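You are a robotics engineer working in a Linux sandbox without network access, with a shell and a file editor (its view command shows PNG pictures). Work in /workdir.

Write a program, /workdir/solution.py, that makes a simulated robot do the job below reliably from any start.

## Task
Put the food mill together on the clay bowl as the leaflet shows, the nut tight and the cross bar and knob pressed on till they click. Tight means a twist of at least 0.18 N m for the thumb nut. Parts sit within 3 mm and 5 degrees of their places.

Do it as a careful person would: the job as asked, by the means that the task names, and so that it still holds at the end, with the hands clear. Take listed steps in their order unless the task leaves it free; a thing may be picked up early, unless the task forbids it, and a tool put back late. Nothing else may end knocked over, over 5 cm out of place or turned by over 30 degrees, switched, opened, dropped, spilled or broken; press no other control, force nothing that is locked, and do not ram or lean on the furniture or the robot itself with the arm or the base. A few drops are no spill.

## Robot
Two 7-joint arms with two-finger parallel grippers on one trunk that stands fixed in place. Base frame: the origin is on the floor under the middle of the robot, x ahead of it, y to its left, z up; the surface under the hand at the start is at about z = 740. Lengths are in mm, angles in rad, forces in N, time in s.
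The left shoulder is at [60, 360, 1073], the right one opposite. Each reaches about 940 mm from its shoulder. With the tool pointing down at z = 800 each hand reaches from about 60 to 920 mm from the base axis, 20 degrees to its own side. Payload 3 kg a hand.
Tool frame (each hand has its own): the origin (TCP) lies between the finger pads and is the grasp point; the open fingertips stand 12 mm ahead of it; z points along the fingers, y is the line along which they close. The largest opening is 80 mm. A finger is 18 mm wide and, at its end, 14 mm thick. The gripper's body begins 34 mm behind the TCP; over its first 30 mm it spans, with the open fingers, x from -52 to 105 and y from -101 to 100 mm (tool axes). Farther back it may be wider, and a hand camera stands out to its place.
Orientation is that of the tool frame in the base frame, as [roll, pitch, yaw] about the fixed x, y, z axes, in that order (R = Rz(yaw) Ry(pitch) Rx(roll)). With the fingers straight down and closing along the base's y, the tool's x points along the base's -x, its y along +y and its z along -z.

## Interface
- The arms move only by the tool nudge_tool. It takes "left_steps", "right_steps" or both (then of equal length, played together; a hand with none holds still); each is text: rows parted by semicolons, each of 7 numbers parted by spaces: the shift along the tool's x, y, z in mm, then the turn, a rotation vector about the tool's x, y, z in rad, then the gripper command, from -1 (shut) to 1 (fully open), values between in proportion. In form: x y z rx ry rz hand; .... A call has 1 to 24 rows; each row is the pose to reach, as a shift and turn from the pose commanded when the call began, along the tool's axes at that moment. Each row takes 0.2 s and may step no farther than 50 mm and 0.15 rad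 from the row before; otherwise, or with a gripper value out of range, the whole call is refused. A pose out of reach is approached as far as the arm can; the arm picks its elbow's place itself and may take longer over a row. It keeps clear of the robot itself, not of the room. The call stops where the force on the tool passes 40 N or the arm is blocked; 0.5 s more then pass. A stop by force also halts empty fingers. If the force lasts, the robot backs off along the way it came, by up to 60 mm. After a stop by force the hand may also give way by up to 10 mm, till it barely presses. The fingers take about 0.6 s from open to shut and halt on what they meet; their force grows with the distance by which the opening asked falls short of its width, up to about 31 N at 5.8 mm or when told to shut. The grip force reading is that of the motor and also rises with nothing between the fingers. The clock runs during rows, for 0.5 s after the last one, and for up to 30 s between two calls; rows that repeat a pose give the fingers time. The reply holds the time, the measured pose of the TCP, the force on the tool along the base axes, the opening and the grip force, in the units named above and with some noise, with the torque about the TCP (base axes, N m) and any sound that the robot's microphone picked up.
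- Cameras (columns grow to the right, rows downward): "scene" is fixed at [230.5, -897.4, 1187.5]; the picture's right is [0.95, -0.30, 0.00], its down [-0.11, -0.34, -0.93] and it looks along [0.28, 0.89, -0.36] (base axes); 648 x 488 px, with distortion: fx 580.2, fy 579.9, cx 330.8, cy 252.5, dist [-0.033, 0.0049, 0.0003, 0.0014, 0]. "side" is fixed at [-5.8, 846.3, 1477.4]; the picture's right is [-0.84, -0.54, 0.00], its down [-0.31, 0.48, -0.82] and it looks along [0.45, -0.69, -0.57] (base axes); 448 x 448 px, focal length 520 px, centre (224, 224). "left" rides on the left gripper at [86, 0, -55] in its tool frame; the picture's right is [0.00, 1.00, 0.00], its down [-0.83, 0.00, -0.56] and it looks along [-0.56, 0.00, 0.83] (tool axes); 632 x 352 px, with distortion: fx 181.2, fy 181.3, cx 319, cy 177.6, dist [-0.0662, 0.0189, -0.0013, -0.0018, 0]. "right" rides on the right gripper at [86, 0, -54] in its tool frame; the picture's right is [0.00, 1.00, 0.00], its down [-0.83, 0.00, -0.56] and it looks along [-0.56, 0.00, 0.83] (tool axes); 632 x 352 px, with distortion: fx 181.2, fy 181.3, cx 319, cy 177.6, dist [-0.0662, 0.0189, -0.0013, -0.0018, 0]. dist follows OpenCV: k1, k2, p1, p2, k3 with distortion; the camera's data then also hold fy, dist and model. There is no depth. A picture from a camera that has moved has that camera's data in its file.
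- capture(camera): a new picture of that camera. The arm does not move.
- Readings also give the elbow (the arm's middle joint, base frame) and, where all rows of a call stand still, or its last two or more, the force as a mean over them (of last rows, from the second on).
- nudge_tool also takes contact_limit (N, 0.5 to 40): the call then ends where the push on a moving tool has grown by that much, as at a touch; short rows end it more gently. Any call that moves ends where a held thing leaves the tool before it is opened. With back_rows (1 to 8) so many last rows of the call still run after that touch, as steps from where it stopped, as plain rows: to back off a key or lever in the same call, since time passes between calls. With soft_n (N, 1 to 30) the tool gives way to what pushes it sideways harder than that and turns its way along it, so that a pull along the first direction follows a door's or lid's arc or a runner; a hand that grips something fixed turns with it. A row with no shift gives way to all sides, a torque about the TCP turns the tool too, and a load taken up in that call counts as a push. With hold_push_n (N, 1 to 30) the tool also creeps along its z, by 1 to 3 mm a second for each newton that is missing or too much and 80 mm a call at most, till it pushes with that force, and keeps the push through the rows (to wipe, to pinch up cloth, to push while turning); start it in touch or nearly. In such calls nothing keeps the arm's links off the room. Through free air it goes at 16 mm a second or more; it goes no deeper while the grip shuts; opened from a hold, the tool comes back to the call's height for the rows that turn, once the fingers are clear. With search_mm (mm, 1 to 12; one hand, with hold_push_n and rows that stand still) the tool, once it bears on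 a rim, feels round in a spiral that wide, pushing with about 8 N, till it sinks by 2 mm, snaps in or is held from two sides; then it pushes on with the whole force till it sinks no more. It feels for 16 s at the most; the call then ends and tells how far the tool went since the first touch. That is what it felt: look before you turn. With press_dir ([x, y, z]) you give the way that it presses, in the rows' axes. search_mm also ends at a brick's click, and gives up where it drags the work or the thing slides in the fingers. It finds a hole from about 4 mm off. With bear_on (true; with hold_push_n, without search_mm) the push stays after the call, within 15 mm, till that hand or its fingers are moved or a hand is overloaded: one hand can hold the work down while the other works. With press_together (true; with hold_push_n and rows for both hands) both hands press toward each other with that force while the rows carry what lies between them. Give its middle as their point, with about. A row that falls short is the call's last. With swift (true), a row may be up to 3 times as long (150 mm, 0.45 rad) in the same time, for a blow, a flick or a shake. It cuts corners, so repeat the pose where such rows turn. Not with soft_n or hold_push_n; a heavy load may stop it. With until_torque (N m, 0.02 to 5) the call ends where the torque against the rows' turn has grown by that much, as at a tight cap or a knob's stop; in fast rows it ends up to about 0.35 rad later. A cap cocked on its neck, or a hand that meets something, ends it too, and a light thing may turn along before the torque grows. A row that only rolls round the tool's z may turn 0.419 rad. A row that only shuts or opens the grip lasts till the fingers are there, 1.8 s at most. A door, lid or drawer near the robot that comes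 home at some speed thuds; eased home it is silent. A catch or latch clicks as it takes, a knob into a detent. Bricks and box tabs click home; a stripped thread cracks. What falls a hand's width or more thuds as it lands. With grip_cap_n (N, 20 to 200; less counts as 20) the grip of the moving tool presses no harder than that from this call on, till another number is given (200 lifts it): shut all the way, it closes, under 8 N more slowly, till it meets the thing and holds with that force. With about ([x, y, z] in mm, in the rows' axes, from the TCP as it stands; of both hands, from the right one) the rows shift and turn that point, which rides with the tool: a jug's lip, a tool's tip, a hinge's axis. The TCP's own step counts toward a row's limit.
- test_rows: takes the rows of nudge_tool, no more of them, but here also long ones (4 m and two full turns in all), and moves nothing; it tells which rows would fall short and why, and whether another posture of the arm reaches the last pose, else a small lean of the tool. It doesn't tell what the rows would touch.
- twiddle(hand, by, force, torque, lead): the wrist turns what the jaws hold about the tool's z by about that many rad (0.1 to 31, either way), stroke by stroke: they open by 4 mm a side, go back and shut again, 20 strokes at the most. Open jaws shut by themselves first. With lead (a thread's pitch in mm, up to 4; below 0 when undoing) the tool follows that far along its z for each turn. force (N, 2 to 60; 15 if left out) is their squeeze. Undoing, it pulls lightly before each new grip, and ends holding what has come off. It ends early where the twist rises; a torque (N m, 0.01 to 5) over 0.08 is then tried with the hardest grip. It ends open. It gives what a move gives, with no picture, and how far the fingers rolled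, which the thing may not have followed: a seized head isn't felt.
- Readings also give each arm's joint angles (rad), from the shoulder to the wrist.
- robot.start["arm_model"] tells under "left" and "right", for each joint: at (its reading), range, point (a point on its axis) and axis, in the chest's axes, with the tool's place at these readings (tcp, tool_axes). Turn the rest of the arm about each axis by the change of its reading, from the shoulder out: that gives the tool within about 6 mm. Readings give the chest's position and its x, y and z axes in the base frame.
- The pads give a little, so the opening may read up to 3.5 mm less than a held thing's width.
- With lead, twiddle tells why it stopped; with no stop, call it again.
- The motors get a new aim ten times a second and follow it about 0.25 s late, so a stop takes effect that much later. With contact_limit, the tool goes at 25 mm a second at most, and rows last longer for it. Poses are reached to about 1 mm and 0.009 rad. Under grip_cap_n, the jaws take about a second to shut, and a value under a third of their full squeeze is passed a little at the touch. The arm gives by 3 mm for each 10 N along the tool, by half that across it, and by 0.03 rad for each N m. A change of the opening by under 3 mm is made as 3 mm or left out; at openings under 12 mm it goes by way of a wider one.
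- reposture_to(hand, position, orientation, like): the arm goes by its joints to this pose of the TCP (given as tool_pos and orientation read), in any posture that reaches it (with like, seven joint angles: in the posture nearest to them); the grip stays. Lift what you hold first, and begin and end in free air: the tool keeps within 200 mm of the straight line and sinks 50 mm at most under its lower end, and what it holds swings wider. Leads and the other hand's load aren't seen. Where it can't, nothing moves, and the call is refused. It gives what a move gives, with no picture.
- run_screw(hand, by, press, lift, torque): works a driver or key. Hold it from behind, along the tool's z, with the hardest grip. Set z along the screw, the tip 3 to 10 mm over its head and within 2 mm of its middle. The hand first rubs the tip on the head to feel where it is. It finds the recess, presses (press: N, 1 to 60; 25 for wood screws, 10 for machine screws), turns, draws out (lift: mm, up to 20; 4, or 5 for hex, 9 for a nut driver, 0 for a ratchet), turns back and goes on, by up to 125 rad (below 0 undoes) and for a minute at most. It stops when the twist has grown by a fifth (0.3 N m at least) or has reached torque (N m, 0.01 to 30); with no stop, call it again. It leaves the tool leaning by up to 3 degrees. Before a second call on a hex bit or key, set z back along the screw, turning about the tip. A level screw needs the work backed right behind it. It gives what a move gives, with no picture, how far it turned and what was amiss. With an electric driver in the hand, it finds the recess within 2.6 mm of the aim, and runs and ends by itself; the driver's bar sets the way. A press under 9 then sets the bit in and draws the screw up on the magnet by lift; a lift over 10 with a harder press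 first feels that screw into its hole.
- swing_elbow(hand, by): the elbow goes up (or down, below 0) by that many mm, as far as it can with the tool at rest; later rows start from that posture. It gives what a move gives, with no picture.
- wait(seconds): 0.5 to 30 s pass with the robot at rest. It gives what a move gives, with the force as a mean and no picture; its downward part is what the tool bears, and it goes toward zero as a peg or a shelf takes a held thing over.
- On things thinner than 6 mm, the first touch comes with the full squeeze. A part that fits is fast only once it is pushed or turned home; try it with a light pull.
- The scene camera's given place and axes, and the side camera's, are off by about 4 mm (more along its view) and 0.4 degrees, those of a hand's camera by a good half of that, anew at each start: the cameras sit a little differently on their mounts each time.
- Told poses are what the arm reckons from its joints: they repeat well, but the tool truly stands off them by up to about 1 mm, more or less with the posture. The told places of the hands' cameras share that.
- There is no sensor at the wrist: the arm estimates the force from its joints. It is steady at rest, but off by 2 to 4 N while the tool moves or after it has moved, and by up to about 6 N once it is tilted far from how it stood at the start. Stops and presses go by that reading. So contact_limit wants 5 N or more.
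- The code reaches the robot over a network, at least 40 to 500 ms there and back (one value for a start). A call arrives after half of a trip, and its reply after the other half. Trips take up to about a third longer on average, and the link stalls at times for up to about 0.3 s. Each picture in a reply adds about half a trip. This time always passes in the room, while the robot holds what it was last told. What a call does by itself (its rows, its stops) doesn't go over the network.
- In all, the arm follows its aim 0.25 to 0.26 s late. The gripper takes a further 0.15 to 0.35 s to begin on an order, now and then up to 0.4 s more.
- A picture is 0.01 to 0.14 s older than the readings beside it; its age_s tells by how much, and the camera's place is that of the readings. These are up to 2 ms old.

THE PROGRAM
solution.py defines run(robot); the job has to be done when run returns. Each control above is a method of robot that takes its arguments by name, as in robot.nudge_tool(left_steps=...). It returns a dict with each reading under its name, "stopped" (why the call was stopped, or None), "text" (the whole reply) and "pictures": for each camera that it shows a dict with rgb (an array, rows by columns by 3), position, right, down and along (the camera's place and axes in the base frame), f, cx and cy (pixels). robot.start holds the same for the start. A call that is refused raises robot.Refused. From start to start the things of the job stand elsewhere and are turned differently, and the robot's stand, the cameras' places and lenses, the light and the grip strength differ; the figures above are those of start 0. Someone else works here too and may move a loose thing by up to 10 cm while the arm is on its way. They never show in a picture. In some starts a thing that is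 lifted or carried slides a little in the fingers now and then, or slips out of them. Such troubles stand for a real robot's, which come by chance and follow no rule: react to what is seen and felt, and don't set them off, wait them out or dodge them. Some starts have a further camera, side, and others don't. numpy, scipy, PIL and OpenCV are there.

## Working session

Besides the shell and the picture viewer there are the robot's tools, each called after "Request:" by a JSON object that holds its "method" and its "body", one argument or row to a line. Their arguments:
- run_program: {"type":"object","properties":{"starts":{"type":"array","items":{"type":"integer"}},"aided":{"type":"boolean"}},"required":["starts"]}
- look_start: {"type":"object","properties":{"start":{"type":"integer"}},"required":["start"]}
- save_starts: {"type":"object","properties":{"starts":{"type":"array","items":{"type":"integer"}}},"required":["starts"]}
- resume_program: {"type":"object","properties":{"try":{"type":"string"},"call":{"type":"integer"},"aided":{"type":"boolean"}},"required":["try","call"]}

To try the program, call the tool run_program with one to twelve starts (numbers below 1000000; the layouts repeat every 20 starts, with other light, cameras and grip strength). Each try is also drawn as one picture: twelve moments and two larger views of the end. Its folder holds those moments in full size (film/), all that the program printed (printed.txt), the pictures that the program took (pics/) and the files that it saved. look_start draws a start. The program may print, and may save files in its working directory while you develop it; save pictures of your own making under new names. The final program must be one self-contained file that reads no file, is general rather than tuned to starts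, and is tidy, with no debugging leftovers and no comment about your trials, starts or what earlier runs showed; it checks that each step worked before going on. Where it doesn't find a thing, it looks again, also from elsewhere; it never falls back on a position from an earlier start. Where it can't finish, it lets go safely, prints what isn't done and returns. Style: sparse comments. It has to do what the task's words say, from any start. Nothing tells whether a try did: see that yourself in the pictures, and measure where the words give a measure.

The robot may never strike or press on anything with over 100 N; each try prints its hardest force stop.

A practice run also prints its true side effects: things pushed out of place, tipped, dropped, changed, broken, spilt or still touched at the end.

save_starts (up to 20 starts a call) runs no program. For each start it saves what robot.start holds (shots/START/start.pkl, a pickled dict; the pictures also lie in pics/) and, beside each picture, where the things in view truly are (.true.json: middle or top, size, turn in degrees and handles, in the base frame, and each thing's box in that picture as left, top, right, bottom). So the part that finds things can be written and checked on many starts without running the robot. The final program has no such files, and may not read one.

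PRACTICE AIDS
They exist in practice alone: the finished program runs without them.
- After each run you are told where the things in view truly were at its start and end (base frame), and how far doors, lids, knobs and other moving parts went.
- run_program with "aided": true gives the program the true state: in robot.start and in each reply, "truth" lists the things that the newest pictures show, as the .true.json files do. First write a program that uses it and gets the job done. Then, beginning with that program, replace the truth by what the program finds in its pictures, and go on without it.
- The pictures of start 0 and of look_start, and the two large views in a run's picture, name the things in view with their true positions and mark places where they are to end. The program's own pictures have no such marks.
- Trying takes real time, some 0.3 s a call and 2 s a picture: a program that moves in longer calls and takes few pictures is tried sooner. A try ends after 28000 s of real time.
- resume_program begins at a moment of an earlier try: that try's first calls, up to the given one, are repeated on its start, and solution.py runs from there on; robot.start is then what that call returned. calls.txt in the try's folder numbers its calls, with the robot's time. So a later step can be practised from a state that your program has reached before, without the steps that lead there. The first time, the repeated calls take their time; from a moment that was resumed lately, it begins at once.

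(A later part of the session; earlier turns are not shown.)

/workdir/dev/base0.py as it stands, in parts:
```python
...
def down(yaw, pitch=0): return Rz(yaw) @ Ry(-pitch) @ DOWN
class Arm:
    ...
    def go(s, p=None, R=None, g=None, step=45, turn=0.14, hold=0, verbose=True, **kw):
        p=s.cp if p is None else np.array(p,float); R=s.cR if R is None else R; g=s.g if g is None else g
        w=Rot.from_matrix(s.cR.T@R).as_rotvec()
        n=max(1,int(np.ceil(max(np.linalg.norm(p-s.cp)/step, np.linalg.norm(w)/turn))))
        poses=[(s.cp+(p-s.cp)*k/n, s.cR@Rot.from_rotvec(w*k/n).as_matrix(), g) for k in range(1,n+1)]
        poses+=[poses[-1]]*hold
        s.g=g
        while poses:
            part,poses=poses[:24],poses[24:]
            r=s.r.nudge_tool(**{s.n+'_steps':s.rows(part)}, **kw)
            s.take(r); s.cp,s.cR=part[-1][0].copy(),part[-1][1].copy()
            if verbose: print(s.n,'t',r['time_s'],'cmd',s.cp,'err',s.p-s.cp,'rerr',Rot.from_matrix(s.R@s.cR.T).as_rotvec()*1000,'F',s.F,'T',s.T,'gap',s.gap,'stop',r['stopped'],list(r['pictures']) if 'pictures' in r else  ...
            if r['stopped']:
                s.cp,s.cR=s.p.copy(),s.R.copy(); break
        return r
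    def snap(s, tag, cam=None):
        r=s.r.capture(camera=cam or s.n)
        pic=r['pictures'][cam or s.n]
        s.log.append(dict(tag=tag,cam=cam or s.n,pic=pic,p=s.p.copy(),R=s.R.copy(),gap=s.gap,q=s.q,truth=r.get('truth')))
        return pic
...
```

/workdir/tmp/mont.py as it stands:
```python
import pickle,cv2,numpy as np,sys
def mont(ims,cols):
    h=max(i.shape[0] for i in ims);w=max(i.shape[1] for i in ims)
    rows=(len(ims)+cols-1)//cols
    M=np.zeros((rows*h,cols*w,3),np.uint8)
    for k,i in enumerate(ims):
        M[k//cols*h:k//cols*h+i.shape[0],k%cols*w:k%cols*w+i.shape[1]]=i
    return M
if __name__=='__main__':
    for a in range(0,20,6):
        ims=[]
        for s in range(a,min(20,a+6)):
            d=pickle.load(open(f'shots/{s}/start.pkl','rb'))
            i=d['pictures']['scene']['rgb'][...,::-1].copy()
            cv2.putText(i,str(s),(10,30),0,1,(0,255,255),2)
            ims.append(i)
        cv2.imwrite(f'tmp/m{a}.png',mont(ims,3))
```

Request:
{"method": "run_program", "body": {
  "starts": [11],
  "aided": true
}}

```text
start 11: the program ran to its end; ended at 258 s after 179 calls; force stops 0; side effects: none; picture: runs/005_start11/film.png
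truly, at the start (base frame, mm): clay bowl middle [509.0, 87.0, 781.0], turned -96.0 degrees; mill hopper middle [672.0, 412.0, 780.0], turned 144.0 degrees; sieve disc middle [402.0, 306.0, 750.0], turned 14.0 degrees; mill paddle middle [578.0, -96.0, 786.0], turned -96.0 degrees; mill spring middle [456.0, -378.0, 757.0], turned 62.0 degrees; crank arm middle [272.0, -86.0, 753.0], turned -87.0 degrees; cross bar middle [437.0, -152.0, 759.0], turned -87.0 degrees; thumb nut middle [363.0, -416.0, 747.0], turned -45.0 degrees; crank knob middle [573.0, -192.0, 759.0], turned -104.0 degrees; wide drying board middle [398.0, -174.0, 748.0], turned -87.0 degrees; instruction leaflet middle [806.0, -145.0, 873.0], turned -83.0 degrees
truly, at the end (base frame, mm): clay bowl middle [509.0, 87.0, 781.0], turned -96.0 degrees; mill hopper middle [672.0, 412.0, 780.0], turned 144.0 degrees; sieve disc middle [402.0, 306.0, 750.0], turned 14.0 degrees; mill paddle middle [578.0, -96.0, 786.0], turned -96.0 degrees; mill spring middle [456.0, -378.0, 757.0], turned 62.0 degrees; crank arm middle [272.0, -86.0, 753.0], turned -87.0 degrees; cross bar middle [437.0, -152.0, 759.0], turned -87.0 degrees; thumb nut middle [363.0, -416.0, 747.0], turned -45.0 degrees; crank knob middle [573.0, -192.0, 759.0], turned -104.0 degrees; wide drying board middle [398.0, -174.0, 748.0], turned -87.0 degrees
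 0.01  2.71 -0.02  0.2  -0.1 ] None
thumb nut -1.6 [32.08 11.57  0.2 ] [ 0.07  0.17 -0.28  2.85  0.35  0.14  1.04] None
right t 155.5 cmd [ 361.22 -476.97  875.  ] err [32.28 11.17 -0.5 ] rerr [-2.04 -1.54  4.41] F [-0.1  0.5  0.6] T [-0.12 -0.04 -0.07] gap 80.0 stop None []
crank knob -1.6 [32.55 11.68 -0.1 ] [ 0.48  0.4  -0.21  2.17  0.15  0.58  1.75] None
crank knob -0.8 [32.62 11.62  0.  ] [ 0.33  0.45 -0.06  2.07  0.05  0.62  1.02] None
crank knob 0 [33.4 11.7  0.1] [ 0.22  0.5   0.08  1.99 -0.07  0.66  0.34] None
mill paddle 0 [32.3 11.3 -0.2] [ 0.34  0.61  0.1   1.79 -0.08  0.75  0.48] None
mill paddle 0.8 [32.85 11.1   0.4 ] [ 0.26  0.62  0.25  1.77 -0.22  0.77 -0.18] None
mill paddle 1.6 [32.14 11.62 -0.5 ] [ 0.15  0.59  0.41  1.87 -0.34  0.74 -0.85] None
mill paddle 2.4 [33.02 11.53  0.  ] [-0.02  0.55  0.57  2.01 -0.44  0.71 -1.57] None
mill paddle 3.1 [32.66 11.59 -0.1 ] [-0.2   0.53  0.7   2.1  -0.55  0.69 -2.23] None
mill paddle 3.1 [32.66 11.59 -0.1 ] [-0.2   0.53  0.7   2.1  -0.55  0.69 -2.23] None
mill paddle 2.4 [32.22 11.53 -0.2 ] [-0.02  0.55  0.56  2.01 -0.45  0.7  -1.57] None
mill paddle 1.6 [32.24 11.72 -0.5 ] [ 0.15  0.59  0.4   1.87 -0.33  0.74 -0.86] None
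mill paddle 0.8 [33.05 11.2  -0.3 ] [ 0.27  0.62  0.24  1.77 -0.2   0.76 -0.19] None
mill paddle 0 [32.5 10.8 -0.2] [ 0.35  0.6   0.09  1.79 -0.07  0.75  0.48] None
mill paddle -0.8 [32.35 11.2   0.  ] [ 0.46  0.54 -0.07  1.91  0.06  0.7   1.16] None
mill paddle -1.6 [32.44 11.48 -0.2 ] [ 0.61  0.46 -0.22  2.05  0.16  0.64  1.89] None
cross bar -1.6 [32.53 11.07 -0.2 ] [ 0.64  0.12 -0.27  2.62  0.09  0.41  1.9 ] None
cross bar -0.8 [32.52 11.15  0.  ] [ 0.52  0.23 -0.15  2.44  0.07  0.47  1.11] None
cross bar 0 [32.9 11.3  0.3] [0.43 0.3  0.   2.32 0.   0.52 0.43] None
cross bar 0.8 [32.82 11.15 -0.5 ] [ 0.37  0.32  0.15  2.3  -0.1   0.53 -0.19] None
cross bar 1.6 [32.63 11.53  0.  ] [ 0.28  0.27  0.31  2.4  -0.18  0.49 -0.86] None
right t 236.9 cmd [435.07 -86.03 930.  ] err [33.03 11.33 -0.3 ] rerr [-0.95 -1.62  0.59] F [-0.4  1.  -1.1] T [ 0.03 -0.04 -0.25] gap 80.0 stop None []
crank arm 1.6 [32.14 11.52 -0.2 ] [ 0.53  0.27  0.35  2.63 -0.36  0.27 -0.39] None
crank arm 0.8 [32.68 11.53 -0.1 ] [ 0.66  0.27  0.16  2.6  -0.15  0.27  0.16] None
crank arm 0 [32.8 11.1 -0.3] [0.75 0.24 0.01 2.66 0.   0.24 0.76] None
crank arm -0.8 [32.28 10.87  0.3 ] [ 0.89  0.18 -0.14  2.79  0.14  0.18  1.41] None
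crank arm -1.6 [32.54 10.68  0.  ] [ 1.29  0.13 -0.42  2.9   0.41  0.13  2.07] None
```

```bash
cd /workdir && head -48 runs/005_start11/printed.txt | cut -c1-170; cat > tmp/show.py <<'E'
import sys; sys.path.insert(0,'tmp')
from mont import *
def proj(pic,P):
    P=np.atleast_2d(P)-pic['position']
    x=P@pic['right'];y=P@pic['down'];z=P@pic['along']
    x=x/z;y=y/z
    if 'dist' in pic:
        k1,k2,p1,p2,k3=pic['dist'];r2=x*x+y*y;f=1+k1*r2+k2*r2*r2
        x,y=x*f+2*p1*x*y+p2*(r2+2*x*x),y*f+p1*(r2+2*y*y)+2*p2*x*y
    return np.c_[pic['cx']+pic['f']*x,pic['cy']+pic.get('fy',pic['f'])*y]
def crop(pic,P,half,scale,gain=1.3):
    u,v=proj(pic,P)[0]
    M=np.array([[-1/scale,0,u+half],[0,-1/scale,v+half]]) if pic['rgb'].shape[0]==352 else np.array([[1/scale,0,u-half],[0,1/scale,v-half]])
    n=int(2*half*scale)
    im=cv2.warpAffine(np.ascontiguousarray(pic['rgb'][...,::-1]),M,(n,n),flags=cv2.INTER_CUBIC|cv2.WARP_INVERSE_MAP)
    return np.clip(im*gain,0,255).astype(np.uint8)
E
cat > tmp/a.py <<'E'
import sys; sys.path.insert(0,'tmp')
from show import *
L=pickle.load(open('runs/005_start11/log.pkl','rb'))
ims=[cv2.resize(np.ascontiguousarray(e['pic']['rgb'][::-1,::-1,::-1][40:,100:530]),None,fx=1.5,fy=1.5,interpolation=cv2.INTER_CUBIC) for e in L if e['tag']=='mill hopper']
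cv2.imwrite('tmp/a.png',mont(ims[:6]+ims[7::2][:3],3))
E
python3 tmp/a.py
```

```text
right t 1.6 cmd [ 450. -400. 1050.] err [-0.8 -0.4 -0.5] rerr [3.19 0.01 2.  ] F [0.  0.2 1. ] T [ 0.22  0.16 -0.12] gap 80.0 stop None []
left t 3.8 cmd [560. 400. 950.] err [-0.4  0.  -0.2] rerr [-1.  2.  0.] F [-0.6  0.5  1.4] T [-0.02 -0.08 -0.11] gap 80.0 stop None []
[646.14 376.4  780.  ]
mill hopper -1.6 [-0.28 -0.31 -0.3 ] [-0.08  0.34  0.1   2.08 -0.05  0.72 -1.55] None
mill hopper -0.8 [-0.35 -0.35 -0.1 ] [ 0.03  0.39 -0.02  2.01  0.01  0.74 -0.81] None
mill hopper 0 [-0.24 -0.    0.  ] [ 0.12  0.41 -0.15  1.98  0.09  0.76 -0.09] None
mill hopper 0.8 [-0.15  0.55  0.  ] [ 0.22  0.41 -0.29  2.    0.16  0.75  0.64] None
mill hopper 1.6 [-0.58  0.11  0.  ] [ 0.34  0.38 -0.42  2.08  0.23  0.73  1.37] None
mill hopper 2.4 [-0.37  0.33 -0.3 ] [ 0.66  0.4  -0.73  2.14  0.4   0.74  2.07] None
mill hopper 3.1 [1.64 4.22 0.1 ] [ 1.24  1.44 -1.59  2.06  1.45  1.52  2.07] None
mill hopper 3.1 [ 3.4  14.74  0.2 ] [ 1.32  1.41 -1.5   2.23  1.49  1.42  1.99] None
mill hopper 2.4 [12.8   9.16  0.  ] [ 1.16  1.4  -1.48  2.11  1.46  1.4   1.26] None
mill hopper 1.6 [16.98 -2.07  0.7 ] [ 0.99  1.37 -1.44  1.9   1.42  1.39  0.52] None
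mill hopper 0.8 [ 10.81 -12.82   0.1 ] [ 0.93  1.37 -1.41  1.71  1.4   1.39 -0.15] None
mill hopper 0 [ -0.54 -16.4   -0.2 ] [ 0.98  1.34 -1.38  1.67  1.35  1.36 -0.84] None
mill hopper -0.8 [-11.19 -10.58   0.2 ] [ 1.14  1.27 -1.36  1.81  1.32  1.3  -1.61] None
mill hopper -1.6 [-14.52   1.76  -0.1 ] [ 1.31  1.19 -1.37  2.04  1.31  1.24 -2.44] None
left t 64.6 cmd [643.92 300.44 940.  ] err [-14.82   0.76  -0.3 ] rerr [  -4.05   -0.07 -201.59] F [-0.4  1.3 -0.2] T [-0.29 -0.23 -0.19] gap 80.0 stop None []
sieve disc -1.6 [-15.65  52.08   0.3 ] [ 2.    1.12 -1.55  2.82  1.44  1.14 -2.59] None
sieve disc -0.8 [-13.98  46.02   0.1 ] [ 1.89  1.16 -1.52  2.74  1.45  1.18 -1.82] None
sieve disc 0 [-8.2 43.2 -0.1] [ 1.77  1.2  -1.51  2.69  1.46  1.22 -1.09] None
sieve disc 0.8 [-3.28 44.08 -0.2 ] [ 1.72  1.23 -1.51  2.71  1.48  1.24 -0.37] None
sieve disc 1.6 [-1.15 49.42  0.  ] [ 1.75  1.26 -1.53  2.78  1.5   1.26  0.38] None
clay bowl 1.6 [-47.55  32.52   0.3 ] [ 2.03  1.28 -1.55  2.45  1.4   1.34  1.  ] None
clay bowl 0.8 [-50.28  27.48   0.3 ] [ 1.96  1.24 -1.52  2.36  1.36  1.3   0.24] None
clay bowl 0 [-55.5  25.6   0.4] [ 1.95  1.17 -1.49  2.3   1.31  1.25 -0.49] None
clay bowl -0.8 [-60.78  28.42   0.3 ] [ 2.01  1.11 -1.47  2.31  1.28  1.19 -1.23] None
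clay bowl -1.6 [-61.75  34.18   0.2 ] [ 2.09  1.02 -1.47  2.38  1.23  1.11 -1.99] None
left t 107.9 cmd [507.95  51.02 960.  ] err [-62.15  34.28   0.1 ] rerr [  -2.2    -1.32 -206.59] F [-0.2  1.  -0.4] T [-0.09 -0.09 -0.15] gap 80.0 stop None []
left t 111.2 cmd [ 450.  450. 1050.] err [20.5 37.4  0.1] rerr [   0.61    1.95 -200.59] F [-0.8  0.4  0.4] T [ 0.   -0.05 -0.07] gap 80.0 stop None []
right t 112.8 cmd [ 456. -378.  950.] err [-0.2 -0.7 -0.5] rerr [-0.  2.  0.] F [0.2 0.3 0.9] T [ 0.09 -0.11  0.02] gap 80.0 stop None []
mill spring -1.6 [-0.31 -0.32 -0.1 ] [-0.06  0.24 -0.09  2.7   0.08  0.21  1.37] None
mill spring 0 [-0.4  0.   0.3] [-0.29  0.32  0.21  2.55 -0.24  0.29  0.13] None
mill spring 1.6 [-0.11 -0.38  0.1 ] [-0.57  0.28  0.53  2.68 -0.6   0.26 -1.07] None
mill spring 3.1 [-0.24 -0.52  0.2 ] [-1.02  0.25  0.76  2.81 -0.88  0.23 -2.51] None
thumb nut 3.1 [32.85 12.06  0.1 ] [-0.82  0.08  0.45  3.02 -0.74  0.06 -2.73] None
thumb nut 1.6 [32.28 11.93  0.4 ] [-0.37  0.14  0.32  2.89 -0.36  0.12 -1.3 ] None
thumb nut 0 [32.8 11.8  0.1] [-0.13  0.23  0.01  2.71 -0.02  0.2  -0.1 ] None
thumb nut -1.6 [32.08 11.57  0.2 ] [ 0.07  0.17 -0.28  2.85  0.35  0.14  1.04] None
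right t 155.5 cmd [ 361.22 -476.97  875.  ] err [32.28 11.17 -0.5 ] rerr [-2.04 -1.54  4.41] F [-0.1  0.5  0.6] T [-0.12 -0.04 -0.07] gap 80.0 stop None []
crank knob -1.6 [32.55 11.68 -0.1 ] [ 0.48  0.4  -0.21  2.17  0.15  0.58  1.75] None
crank knob -0.8 [32.62 11.62  0.  ] [ 0.33  0.45 -0.06  2.07  0.05  0.62  1.02] None
crank knob 0 [33.4 11.7  0.1] [ 0.22  0.5   0.08  1.99 -0.07  0.66  0.34] None
mill paddle 0 [32.3 11.3 -0.2] [ 0.34  0.61  0.1   1.79 -0.08  0.75  0.48] None
mill paddle 0.8 [32.85 11.1   0.4 ] [ 0.26  0.62  0.25  1.77 -0.22  0.77 -0.18] None
mill paddle 1.6 [32.14 11.62 -0.5 ] [ 0.15  0.59  0.41  1.87 -0.34  0.74 -0.85] None
mill paddle 2.4 [33.02 11.53  0.  ] [-0.02  0.55  0.57  2.01 -0.44  0.71 -1.57] None
mill paddle 3.1 [32.66 11.59 -0.1 ] [-0.2   0.53  0.7   2.1  -0.55  0.69 -2.23] None
```

View /workdir/tmp/a.png

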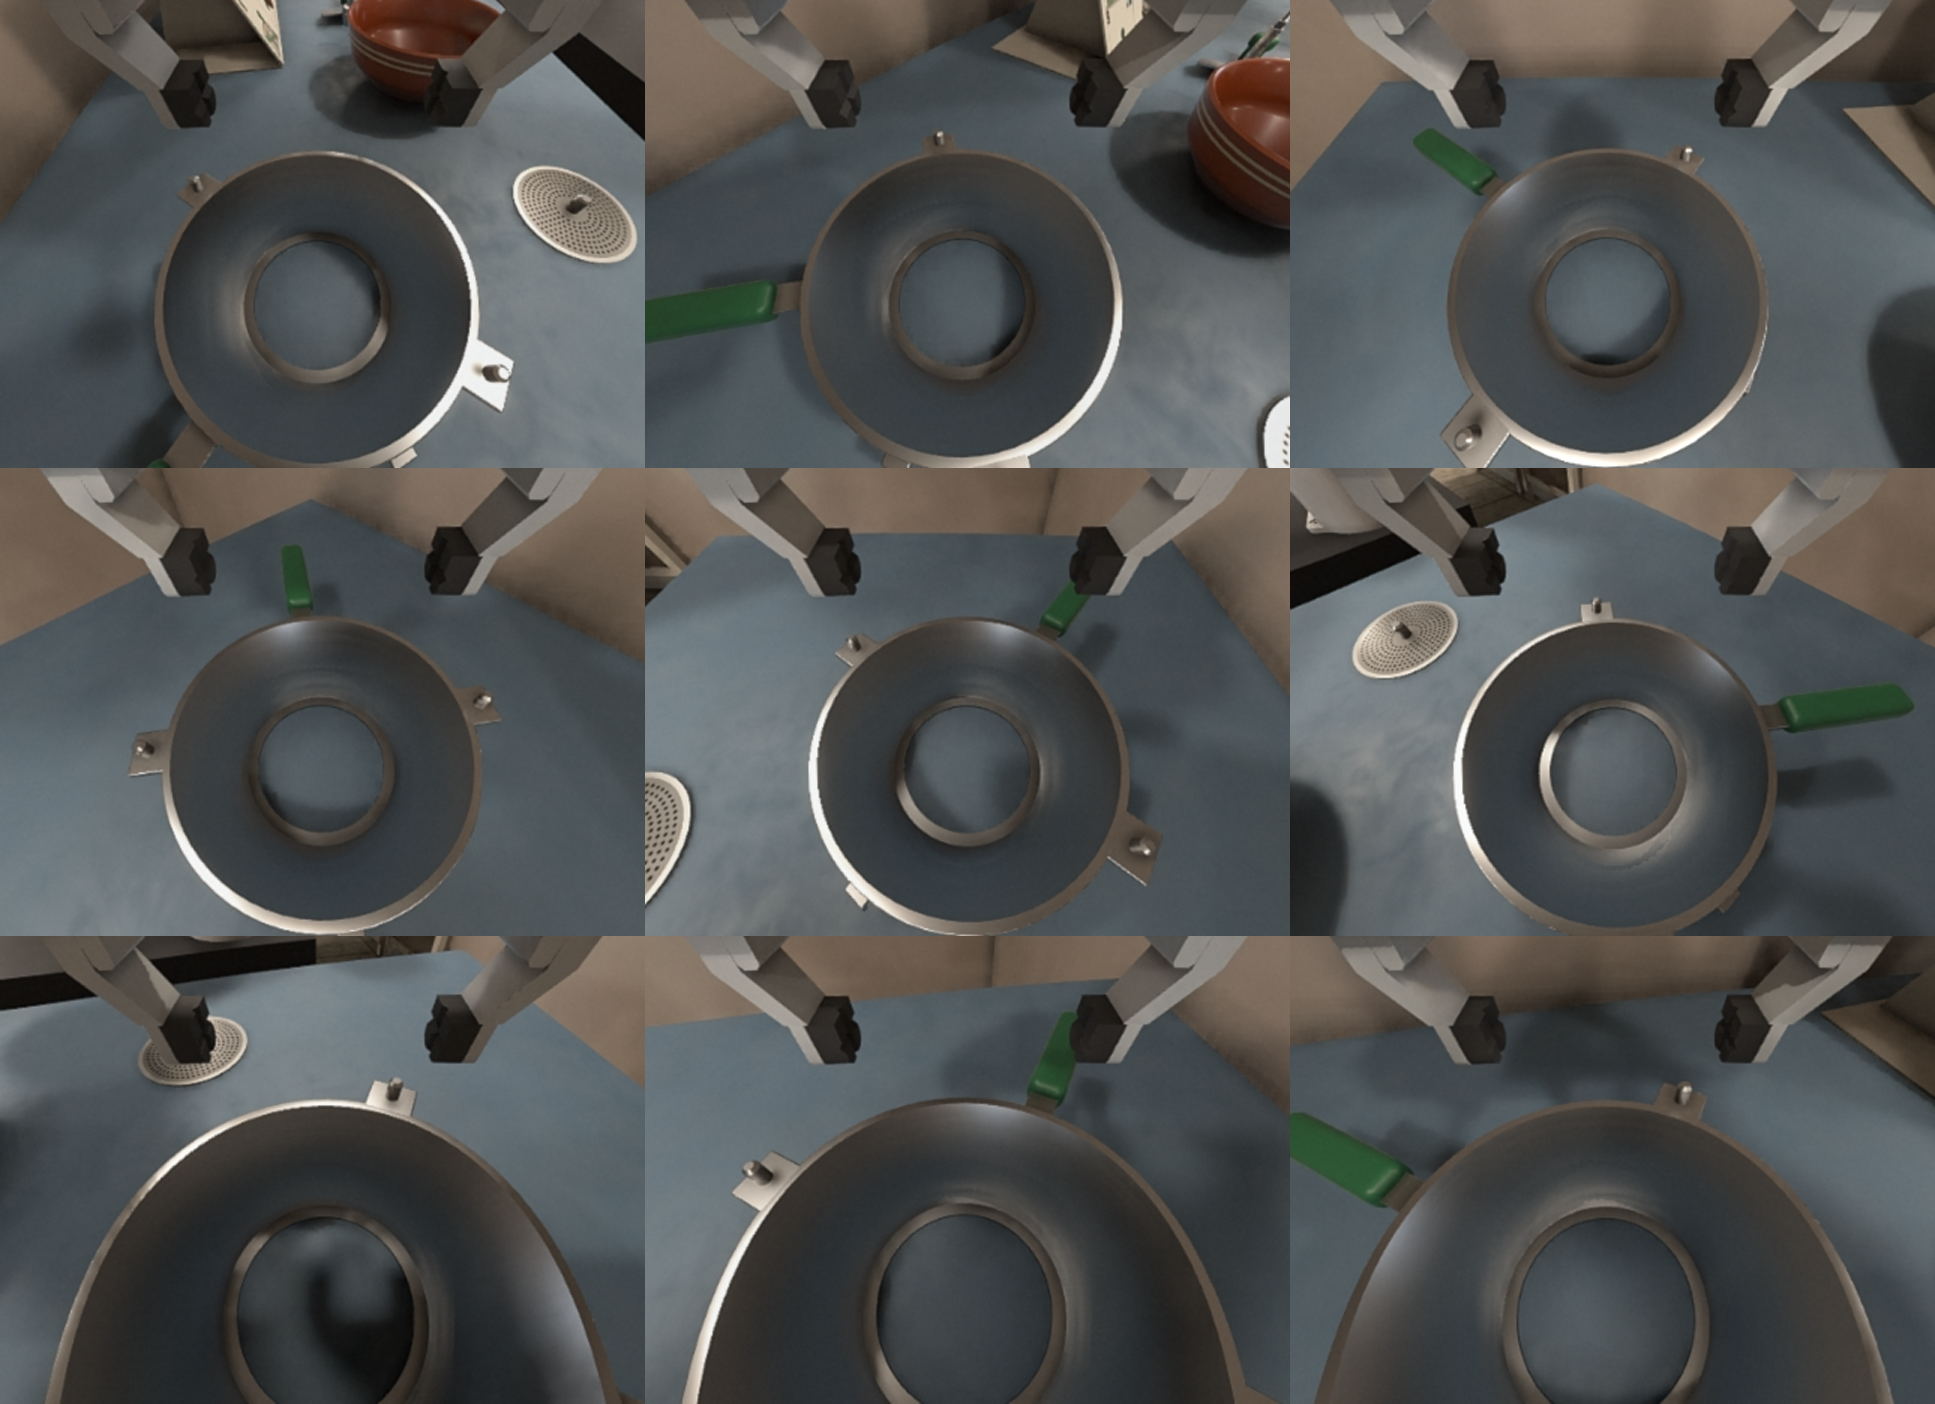

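```bash
cd /workdir && cat > tmp/a.py <<'E'
import sys; sys.path.insert(0,'tmp')
from show import *
L=pickle.load(open('runs/005_start11/log.pkl','rb'))
C={'mill paddle':([578,-96,786],80),'mill spring':([456,-378,757],40),'crank arm':([272,-86,753],80),'thumb nut':([363,-416,747],40),'crank knob':([573,-192,759],40),'sieve disc':([402,306,750],80)}
ims=[]
for n,(c,h) in C.items():
    l=[e for e in L if e['tag']==n]
    if n=='mill paddle': l=l[5:]+l[:1]
    else: l=l[:3] if n in('crank knob','thumb nut','mill spring') else l[::2]
    if n=='sieve disc': l=l[:1]
    for e in l: ims.append(crop(e['pic'],np.array(c,float),h,160/h))
cv2.imwrite('tmp/a.png',mont(ims,6))
E
python3 tmp/a.py
```

```text
(no output)
```

View /workdir/tmp/a.png

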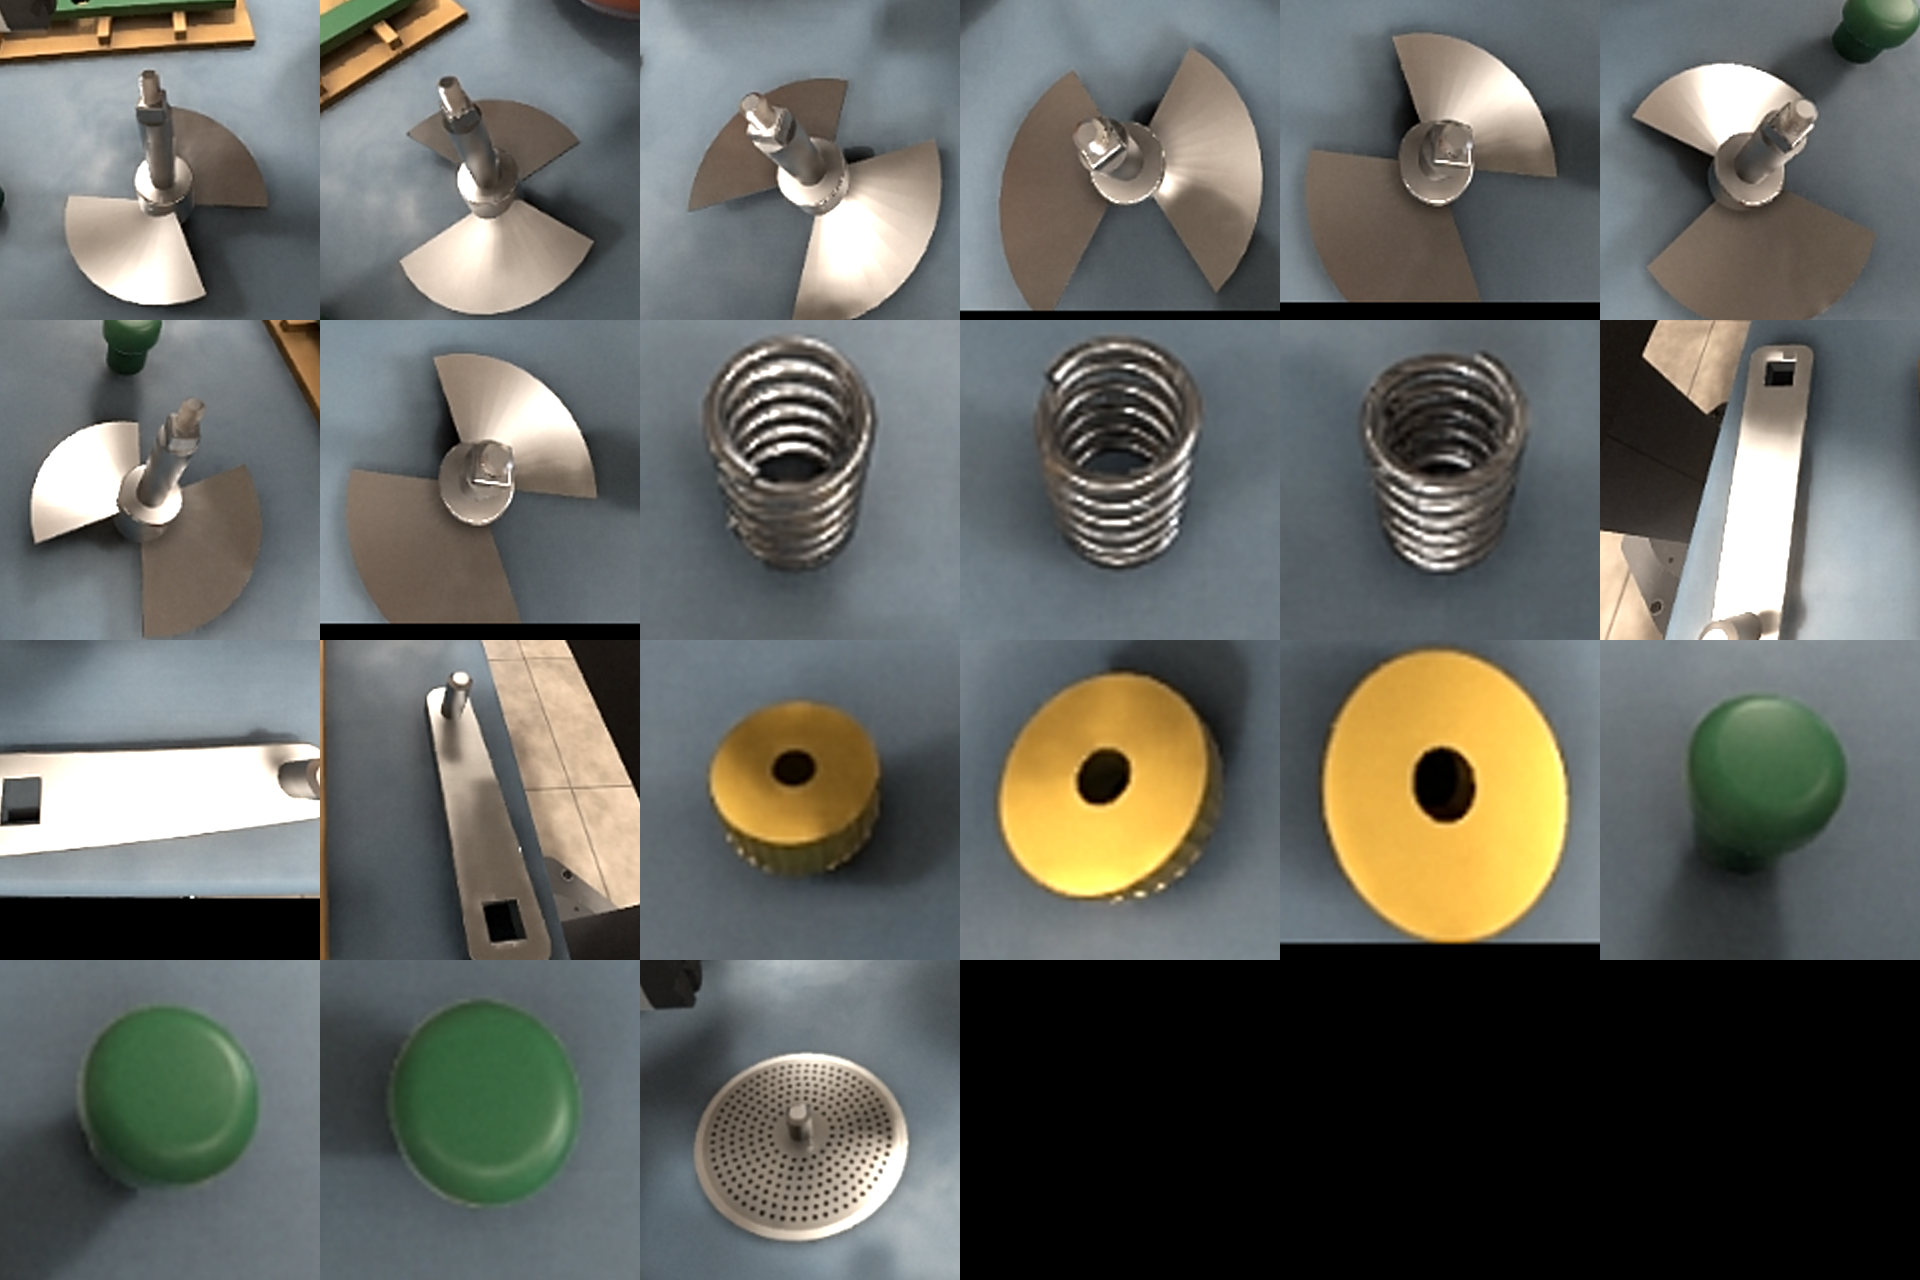

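```bash
cd /workdir && python3 - <<'E'
s=open('dev/base0.py').read()
s=s.replace("""            if r['stopped']:
                s.cp""","""            if r['stopped'] or np.linalg.norm(s.p-s.cp)>4 or Rot.from_matrix(s.R@s.cR.T).magnitude()>0.03:
                print('SHORT',s.p-s.cp,r['stopped'],[l for l in r['text'].split('\\n') if ':' not in l or 'row' in l])
                s.cp""")
open('dev/base0.py','w').write(s)
E
cat > dev/e3.py <<'E'
def run(robot):
    log=[]
    L=Arm(robot,'left',log); R=Arm(robot,'right',log)
    T={t['name']:t for t in robot.start['truth']}
    def side(A,name,camz,back,yaws,pitch,c=None,lift=70):
        c=np.array(T[name]['centre'] if c is None else c,float)
        for y in yaws:
            Rm=down(y,pitch)
            cam=np.array([c[0]-back*np.cos(y),c[1]-back*np.sin(y),camz])
            p=cam-Rm@np.array([86,0,-55.])
            A.go(p+[0,0,lift],Rm,verbose=False); A.go(p,Rm,verbose=False,step=20,hold=2); A.snap(name)
            print(name,y,A.p-A.cp,A.q,A.last['stopped'])
            A.go(p+[0,0,lift],Rm,verbose=False)
    try:
        L.go([560,400,1000])
        hc=np.array([646.14,376.4,780])
        side(L,'mill hopper',800,200,[0.3,0.75],0.8,c=hc,lift=90)
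        side(L,'sieve disc',780,75,[0.9],0.6,lift=120)
        side(L,'mill hopper',830,150,[0.2,0.9,-0.7],0.8,c=hc,lift=60)
        side(L,'clay bowl',830,170,[-1.3],0.8,lift=100)
        L.go([500,450,1050],down(0))
        R.go([456,-378,1000])
        side(R,'mill spring',780,60,[0,-0.6],0.6)
        side(R,'thumb nut',780,55,[-0.3],0.6)
        side(R,'crank knob',780,65,[1.3],0.6,lift=130)
        side(R,'mill paddle',815,75,[0,0.5,-0.4],0.95,lift=70)
        side(R,'crank arm',780,60,[1.2],0.6,lift=130)
        side(R,'cross bar',800,140,[1.5],0.6,lift=100)
    finally:
        pickle.dump(log,open('log.pkl','wb'))
E
cat dev/base0.py dev/e3.py > solution.py
```

```text
(no output)
```

Request:
{"method": "run_program", "body": {
  "starts": [11],
  "aided": true
}}

```text
start 11: the program ran to its end; ended at 118 s after 67 calls; force stops 0; side effects: none; picture: runs/006_start11/film.png
truly, at the start (base frame, mm): clay bowl middle [509.0, 87.0, 781.0], turned -96.0 degrees; mill hopper middle [672.0, 412.0, 780.0], turned 144.0 degrees; sieve disc middle [402.0, 306.0, 750.0], turned 14.0 degrees; mill paddle middle [578.0, -96.0, 786.0], turned -96.0 degrees; mill spring middle [456.0, -378.0, 757.0], turned 62.0 degrees; crank arm middle [272.0, -86.0, 753.0], turned -87.0 degrees; cross bar middle [437.0, -152.0, 759.0], turned -87.0 degrees; thumb nut middle [363.0, -416.0, 747.0], turned -45.0 degrees; crank knob middle [573.0, -192.0, 759.0], turned -104.0 degrees; wide drying board middle [398.0, -174.0, 748.0], turned -87.0 degrees; instruction leaflet middle [806.0, -145.0, 873.0], turned -83.0 degrees
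truly, at the end (base frame, mm): clay bowl middle [509.0, 87.0, 781.0], turned -96.0 degrees; mill hopper middle [672.0, 412.0, 780.0], turned 144.0 degrees; sieve disc middle [402.0, 306.0, 750.0], turned 14.0 degrees; mill paddle middle [578.0, -96.0, 786.0], turned -96.0 degrees; mill spring middle [456.0, -378.0, 757.0], turned 62.0 degrees; crank arm middle [272.0, -86.0, 753.0], turned -87.0 degrees; cross bar middle [437.0, -152.0, 759.0], turned -87.0 degrees; thumb nut middle [363.0, -416.0, 747.0], turned -45.0 degrees; crank knob middle [573.0, -192.0, 759.0], turned -104.0 degrees; wide drying board middle [398.0, -174.0, 748.0], turned -87.0 degrees; instruction leaflet middle [806.0, -145.0, 873.0], turned -83.0 degrees
s far as the arm can: row 1 (row 1: joint 6 at its end (1 is at the shoulder); short by 9.0 mm and 0.0 rad)']
mill hopper 0.2 [0. 0. 0.] [-2.36 -0.41  2.4   2.64  0.01 -0.57  0.38] None
mill hopper 0.9 [ 0.73 -0.04  0.03] [-1.69 -1.1   2.04  2.35  0.84  0.16  0.77] None
mill hopper -0.7 [ 1.08  0.08 -0.47] [-2.01 -1.25  1.77  2.39  2.23  1.54 -2.06] None
clay bowl -1.3 [ 0.39 -0.25  0.43] [-1.37 -1.2   1.72  2.6   2.18  1.64 -2.2 ] None
left t 52.2 cmd [ 500.  450. 1050.] err [ 0.3  1.2 -0.1] rerr [-5.59  3.    0.6 ] F [1.1 1.7 0.7] T [-0.14  0.2  -0.01] gap 80.0 stop None []
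right t 54.0 cmd [ 456. -378. 1000.] err [-0.5 -0.2 -0.3] rerr [3.19 0.01 0.  ] F [-0.6  1.5 -0.5] T [-0.1   0.   -0.05] gap 80.0 stop None []
mill spring 0 [-0.23 -0.7  -0.17] [-1.75 -0.93  2.05  2.58  2.47  0.66 -1.72] None
mill spring -0.6 [-0.29 -0.87  0.43] [-1.81 -0.94  2.18  2.46  2.45  0.23 -1.14] None
thumb nut -0.3 [-0.63 -0.8   0.03] [-1.64 -0.94  2.05  2.79  2.66  0.62 -1.59] None
crank knob 1.3 [-0.21 -0.68  0.03] [-1.84 -0.94  2.11  2.19  1.87  1.12 -2.25] None
SHORT [-1.86 -6.5  -1.16] None ['right hand out of reach, approached as far as the arm can: row 10 (row 10: the arm would meet the other arm; short by 6.0 mm and 0.14 rad)']
SHORT [-1.66 -6.5  67.84] None ['right hand out of reach, approached as far as the arm can: row 1 (row 1: the arm would meet the other arm; short by 16.0 mm and 0.035 rad)']
mill paddle 0 [0. 0. 0.] [-1.46 -0.8   2.03  2.09  2.71  0.1  -1.85] None
SHORT [-1.76 -6.5  -2.16] None ['right hand out of reach, approached as far as the arm can: row 1 (row 1: the arm would meet the other arm; short by 7.0 mm and 0.14 rad)']
mill paddle 0.5 [0.56 0.13 0.34] [-1.55 -0.85  2.1   2.2   2.72  0.55 -2.07] None
SHORT [-0.4  11.2  -0.76] None ['right hand out of reach, approached as far as the arm can: row 4 (row 4: the arm would meet the other arm; short by 3.0 mm and 0.175 rad)']
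SHORT [-0.4  11.3  69.14] None ['right hand out of reach, approached as far as the arm can: row 1 (row 1: the arm would meet the other arm; short by 18.0 mm and 0.14 rad)']
mill paddle -0.4 [0. 0. 0.] [-1.45 -0.81  2.01  2.09  2.8   0.13 -1.93] None
SHORT [-0.4  11.3  -0.86] None ['right hand out of reach, approached as far as the arm can: row 1 (row 1: the arm would meet the other arm; short by 3.0 mm and 0.14 rad)']
crank arm 1.2 [ 0.57 -0.68  0.83] [-0.87 -0.63  2.06  2.72  2.48  0.68 -2.2 ] None
cross bar 1.5 [ 0.99 -0.93  0.33] [-0.42  0.33  0.76  2.61  1.39  0.34 -2.56] None
```

```bash
cd /workdir && cat > tmp/a.py <<'E'
import sys; sys.path.insert(0,'tmp')
from show import *
L=pickle.load(open('runs/006_start11/log.pkl','rb'))
def vplane(pic,c,hw,z0,z1,s):
    c=np.array(c,float); d=c[:2]-pic['position'][:2]; d/=np.linalg.norm(d); r=np.array([d[1],-d[0],0])
    a,z=np.meshgrid(np.arange(-hw,hw,1/s),np.arange(z1,z0,-1/s))
    P=np.c_[c[0]+a.ravel()*r[0],c[1]+a.ravel()*r[1],z.ravel()]
    uv=proj(pic,P).astype(np.float32).reshape(a.shape+(2,))
    im=cv2.remap(np.ascontiguousarray(pic['rgb'][...,::-1]),uv[...,0],uv[...,1],cv2.INTER_CUBIC)
    im=np.clip(im*1.4,0,255).astype(np.uint8)
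    for zz in range(740,int(z1),10):
        y=int((z1-zz)*s); cv2.line(im,(0,y),(25,y),(0,255,255),1); cv2.putText(im,str(zz-740),(28,y+4),0,0.45,(0,255,255),1)
    for aa in range(-int(hw)//10*10,int(hw),10):
        x=int((aa+hw)*s); cv2.line(im,(x,0),(x,20 if aa==0 else 10),(0,255,255),1)
    return im
C={'mill paddle':([578,-96,786],30,730,840,6),'mill spring':([456,-378,757],25,730,790,7),'thumb nut':([363,-416,747],25,730,790,7),'crank knob':([573,-192,759],25,730,790,7),'sieve disc':([402,306,750],25,730,790,7)}
ims=[]
for n,(c,*a) in C.items():
    for e in L:
        if e['tag']==n: ims.append(vplane(e['pic'],c,*a))
top=mont(ims[:3],3); bot=mont(ims[4:],4)
hs=[vplane(e['pic'],[646.1,376.4,0],120,700,850,2.6) for e in L if e['tag']=='mill hopper']
M=np.zeros((1480,1900,3),np.uint8)
M[:top.shape[0],:top.shape[1]]=top; M[660:660+bot.shape[0],:bot.shape[1]]=bot
h=mont([hs[0],hs[1],hs[3]],3); M[1085:1085+h.shape[0],:h.shape[1]]=h
cr=[e for e in L if e['tag']=='crank arm'][0]
c=cv2.resize(np.ascontiguousarray(cr['pic']['rgb'][::-1,::-1,::-1][50:350,150:500]),None,fx=2.2,fy=2.2,interpolation=cv2.INTER_CUBIC); M[:660,1100:1100+c.shape[1]]=c
cv2.imwrite('tmp/a.png',M)
E
python3 tmp/a.py; sed -n '/^def vplane/,/return im/p' tmp/a.py >> tmp/show.py
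```

```text
(no output)
```

View /workdir/tmp/a.png

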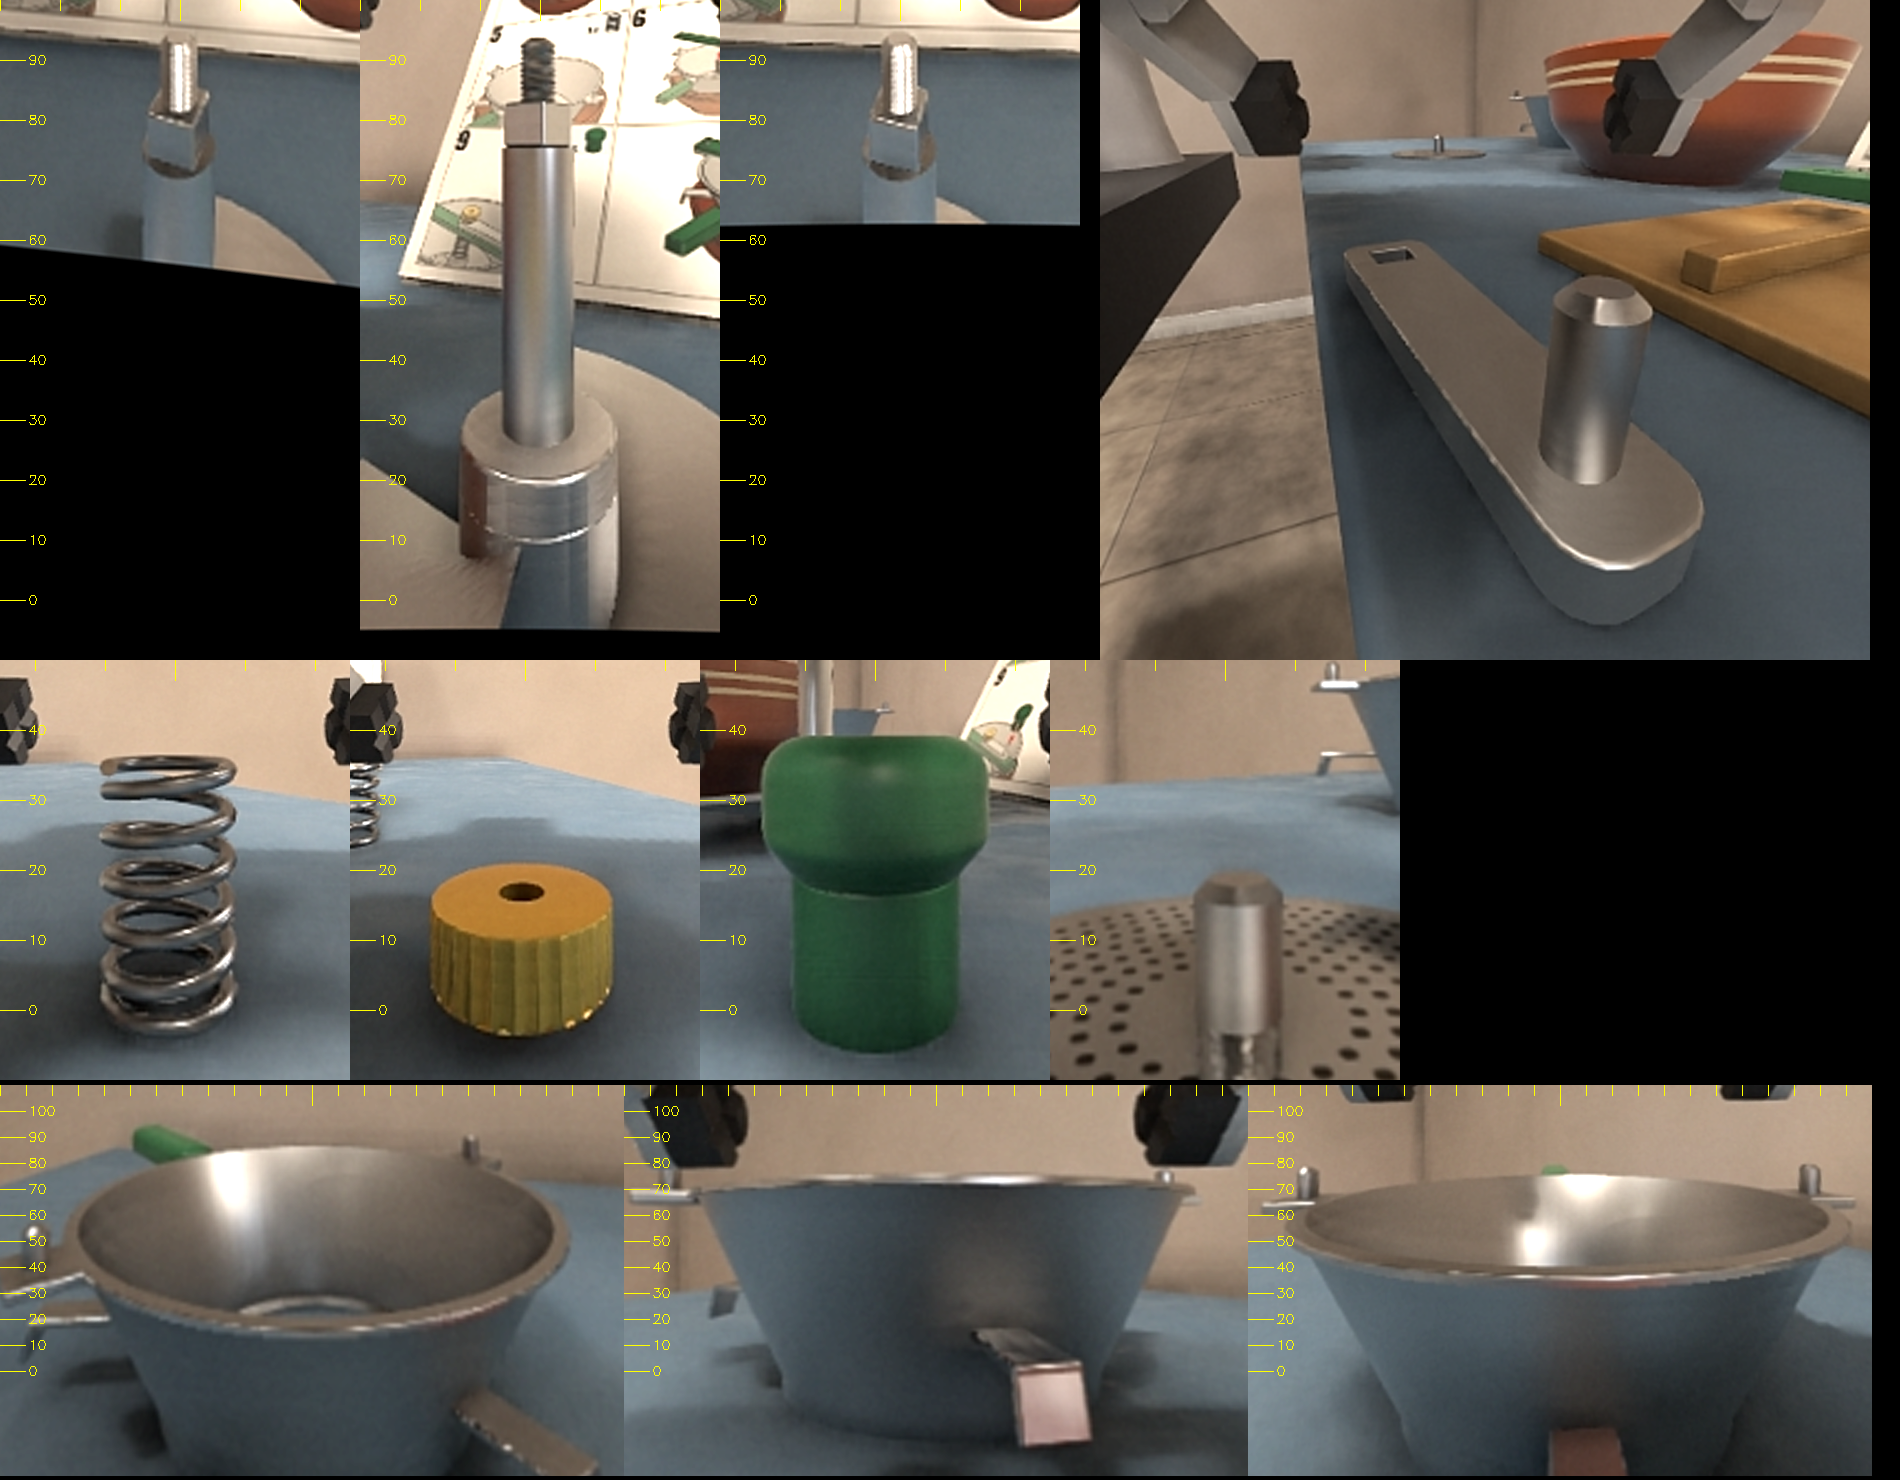

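```bash
cd /workdir && cat > tmp/a.py <<'E'
import sys; sys.path.insert(0,'tmp')
from show import *
from scipy.spatial.transform import Rotation as Rot
np.set_printoptions(precision=2,suppress=True)
ims=[]
for s in range(20):
    d=pickle.load(open(f'shots/{s}/start.pkl','rb'))
    o=[]
    for c in ('left','right'):
        p=d['pictures'][c]
        R=Rot.from_euler('xyz',d[c+'_orientation']).as_matrix()
        t=R.T@(p['position']-d[c+'_tool_pos'])
        C=R.T@np.array([p['right'],p['down'],p['along']]).T
        o+=[t,Rot.from_matrix(C).as_euler('xyz',degrees=True)]
        if s<6: ims.append(cv2.resize(np.clip(np.ascontiguousarray(p['rgb'][215:295,195:445,::-1])*1.6,0,255).astype(np.uint8),None,fx=2.5,fy=2.5,interpolation=cv2.INTER_CUBIC))
    if s<8: print(s,*o)
cv2.imwrite('tmp/a.png',mont(ims,3))
E
python3 tmp/a.py
```

```text
0 [ 85.2    0.86 -54.  ] [-34.17  -0.01  90.08] [ 85.11   1.05 -54.33] [-34.27   0.    90.12]
1 [ 85.     0.41 -54.1 ] [-34.2    0.05  90.05] [ 85.    0.2 -54.6] [-34.16   0.05  90.05]
2 [ 84.9    0.38 -54.3 ] [-34.23  -0.03  89.95] [ 85.21   0.27 -54.73] [-34.31  -0.07  90.04]
3 [ 85.2   -0.94 -54.2 ] [-34.22  -0.06  90.03] [ 85.6   -0.74 -54.3 ] [-34.18  -0.03  90.03]
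4 [ 86.4    0.23 -53.9 ] [-34.17   0.01  90.02] [ 86.2   -0.07 -54.5 ] [-34.18   0.07  89.98]
5 [ 86.2   -0.33 -54.4 ] [-34.17  -0.05  90.14] [ 86.31  -0.35 -54.63] [-34.25  -0.01  90.01]
6 [ 84.7   -0.43 -54.  ] [-34.26  -0.02  89.97] [ 84.7   -0.02 -54.5 ] [-34.22  -0.05  90.05]
7 [ 85.6  -0.7 -54.1] [-34.24   0.18  90.14] [ 85.8   -0.69 -54.5 ] [-34.27   0.14  90.08]
```

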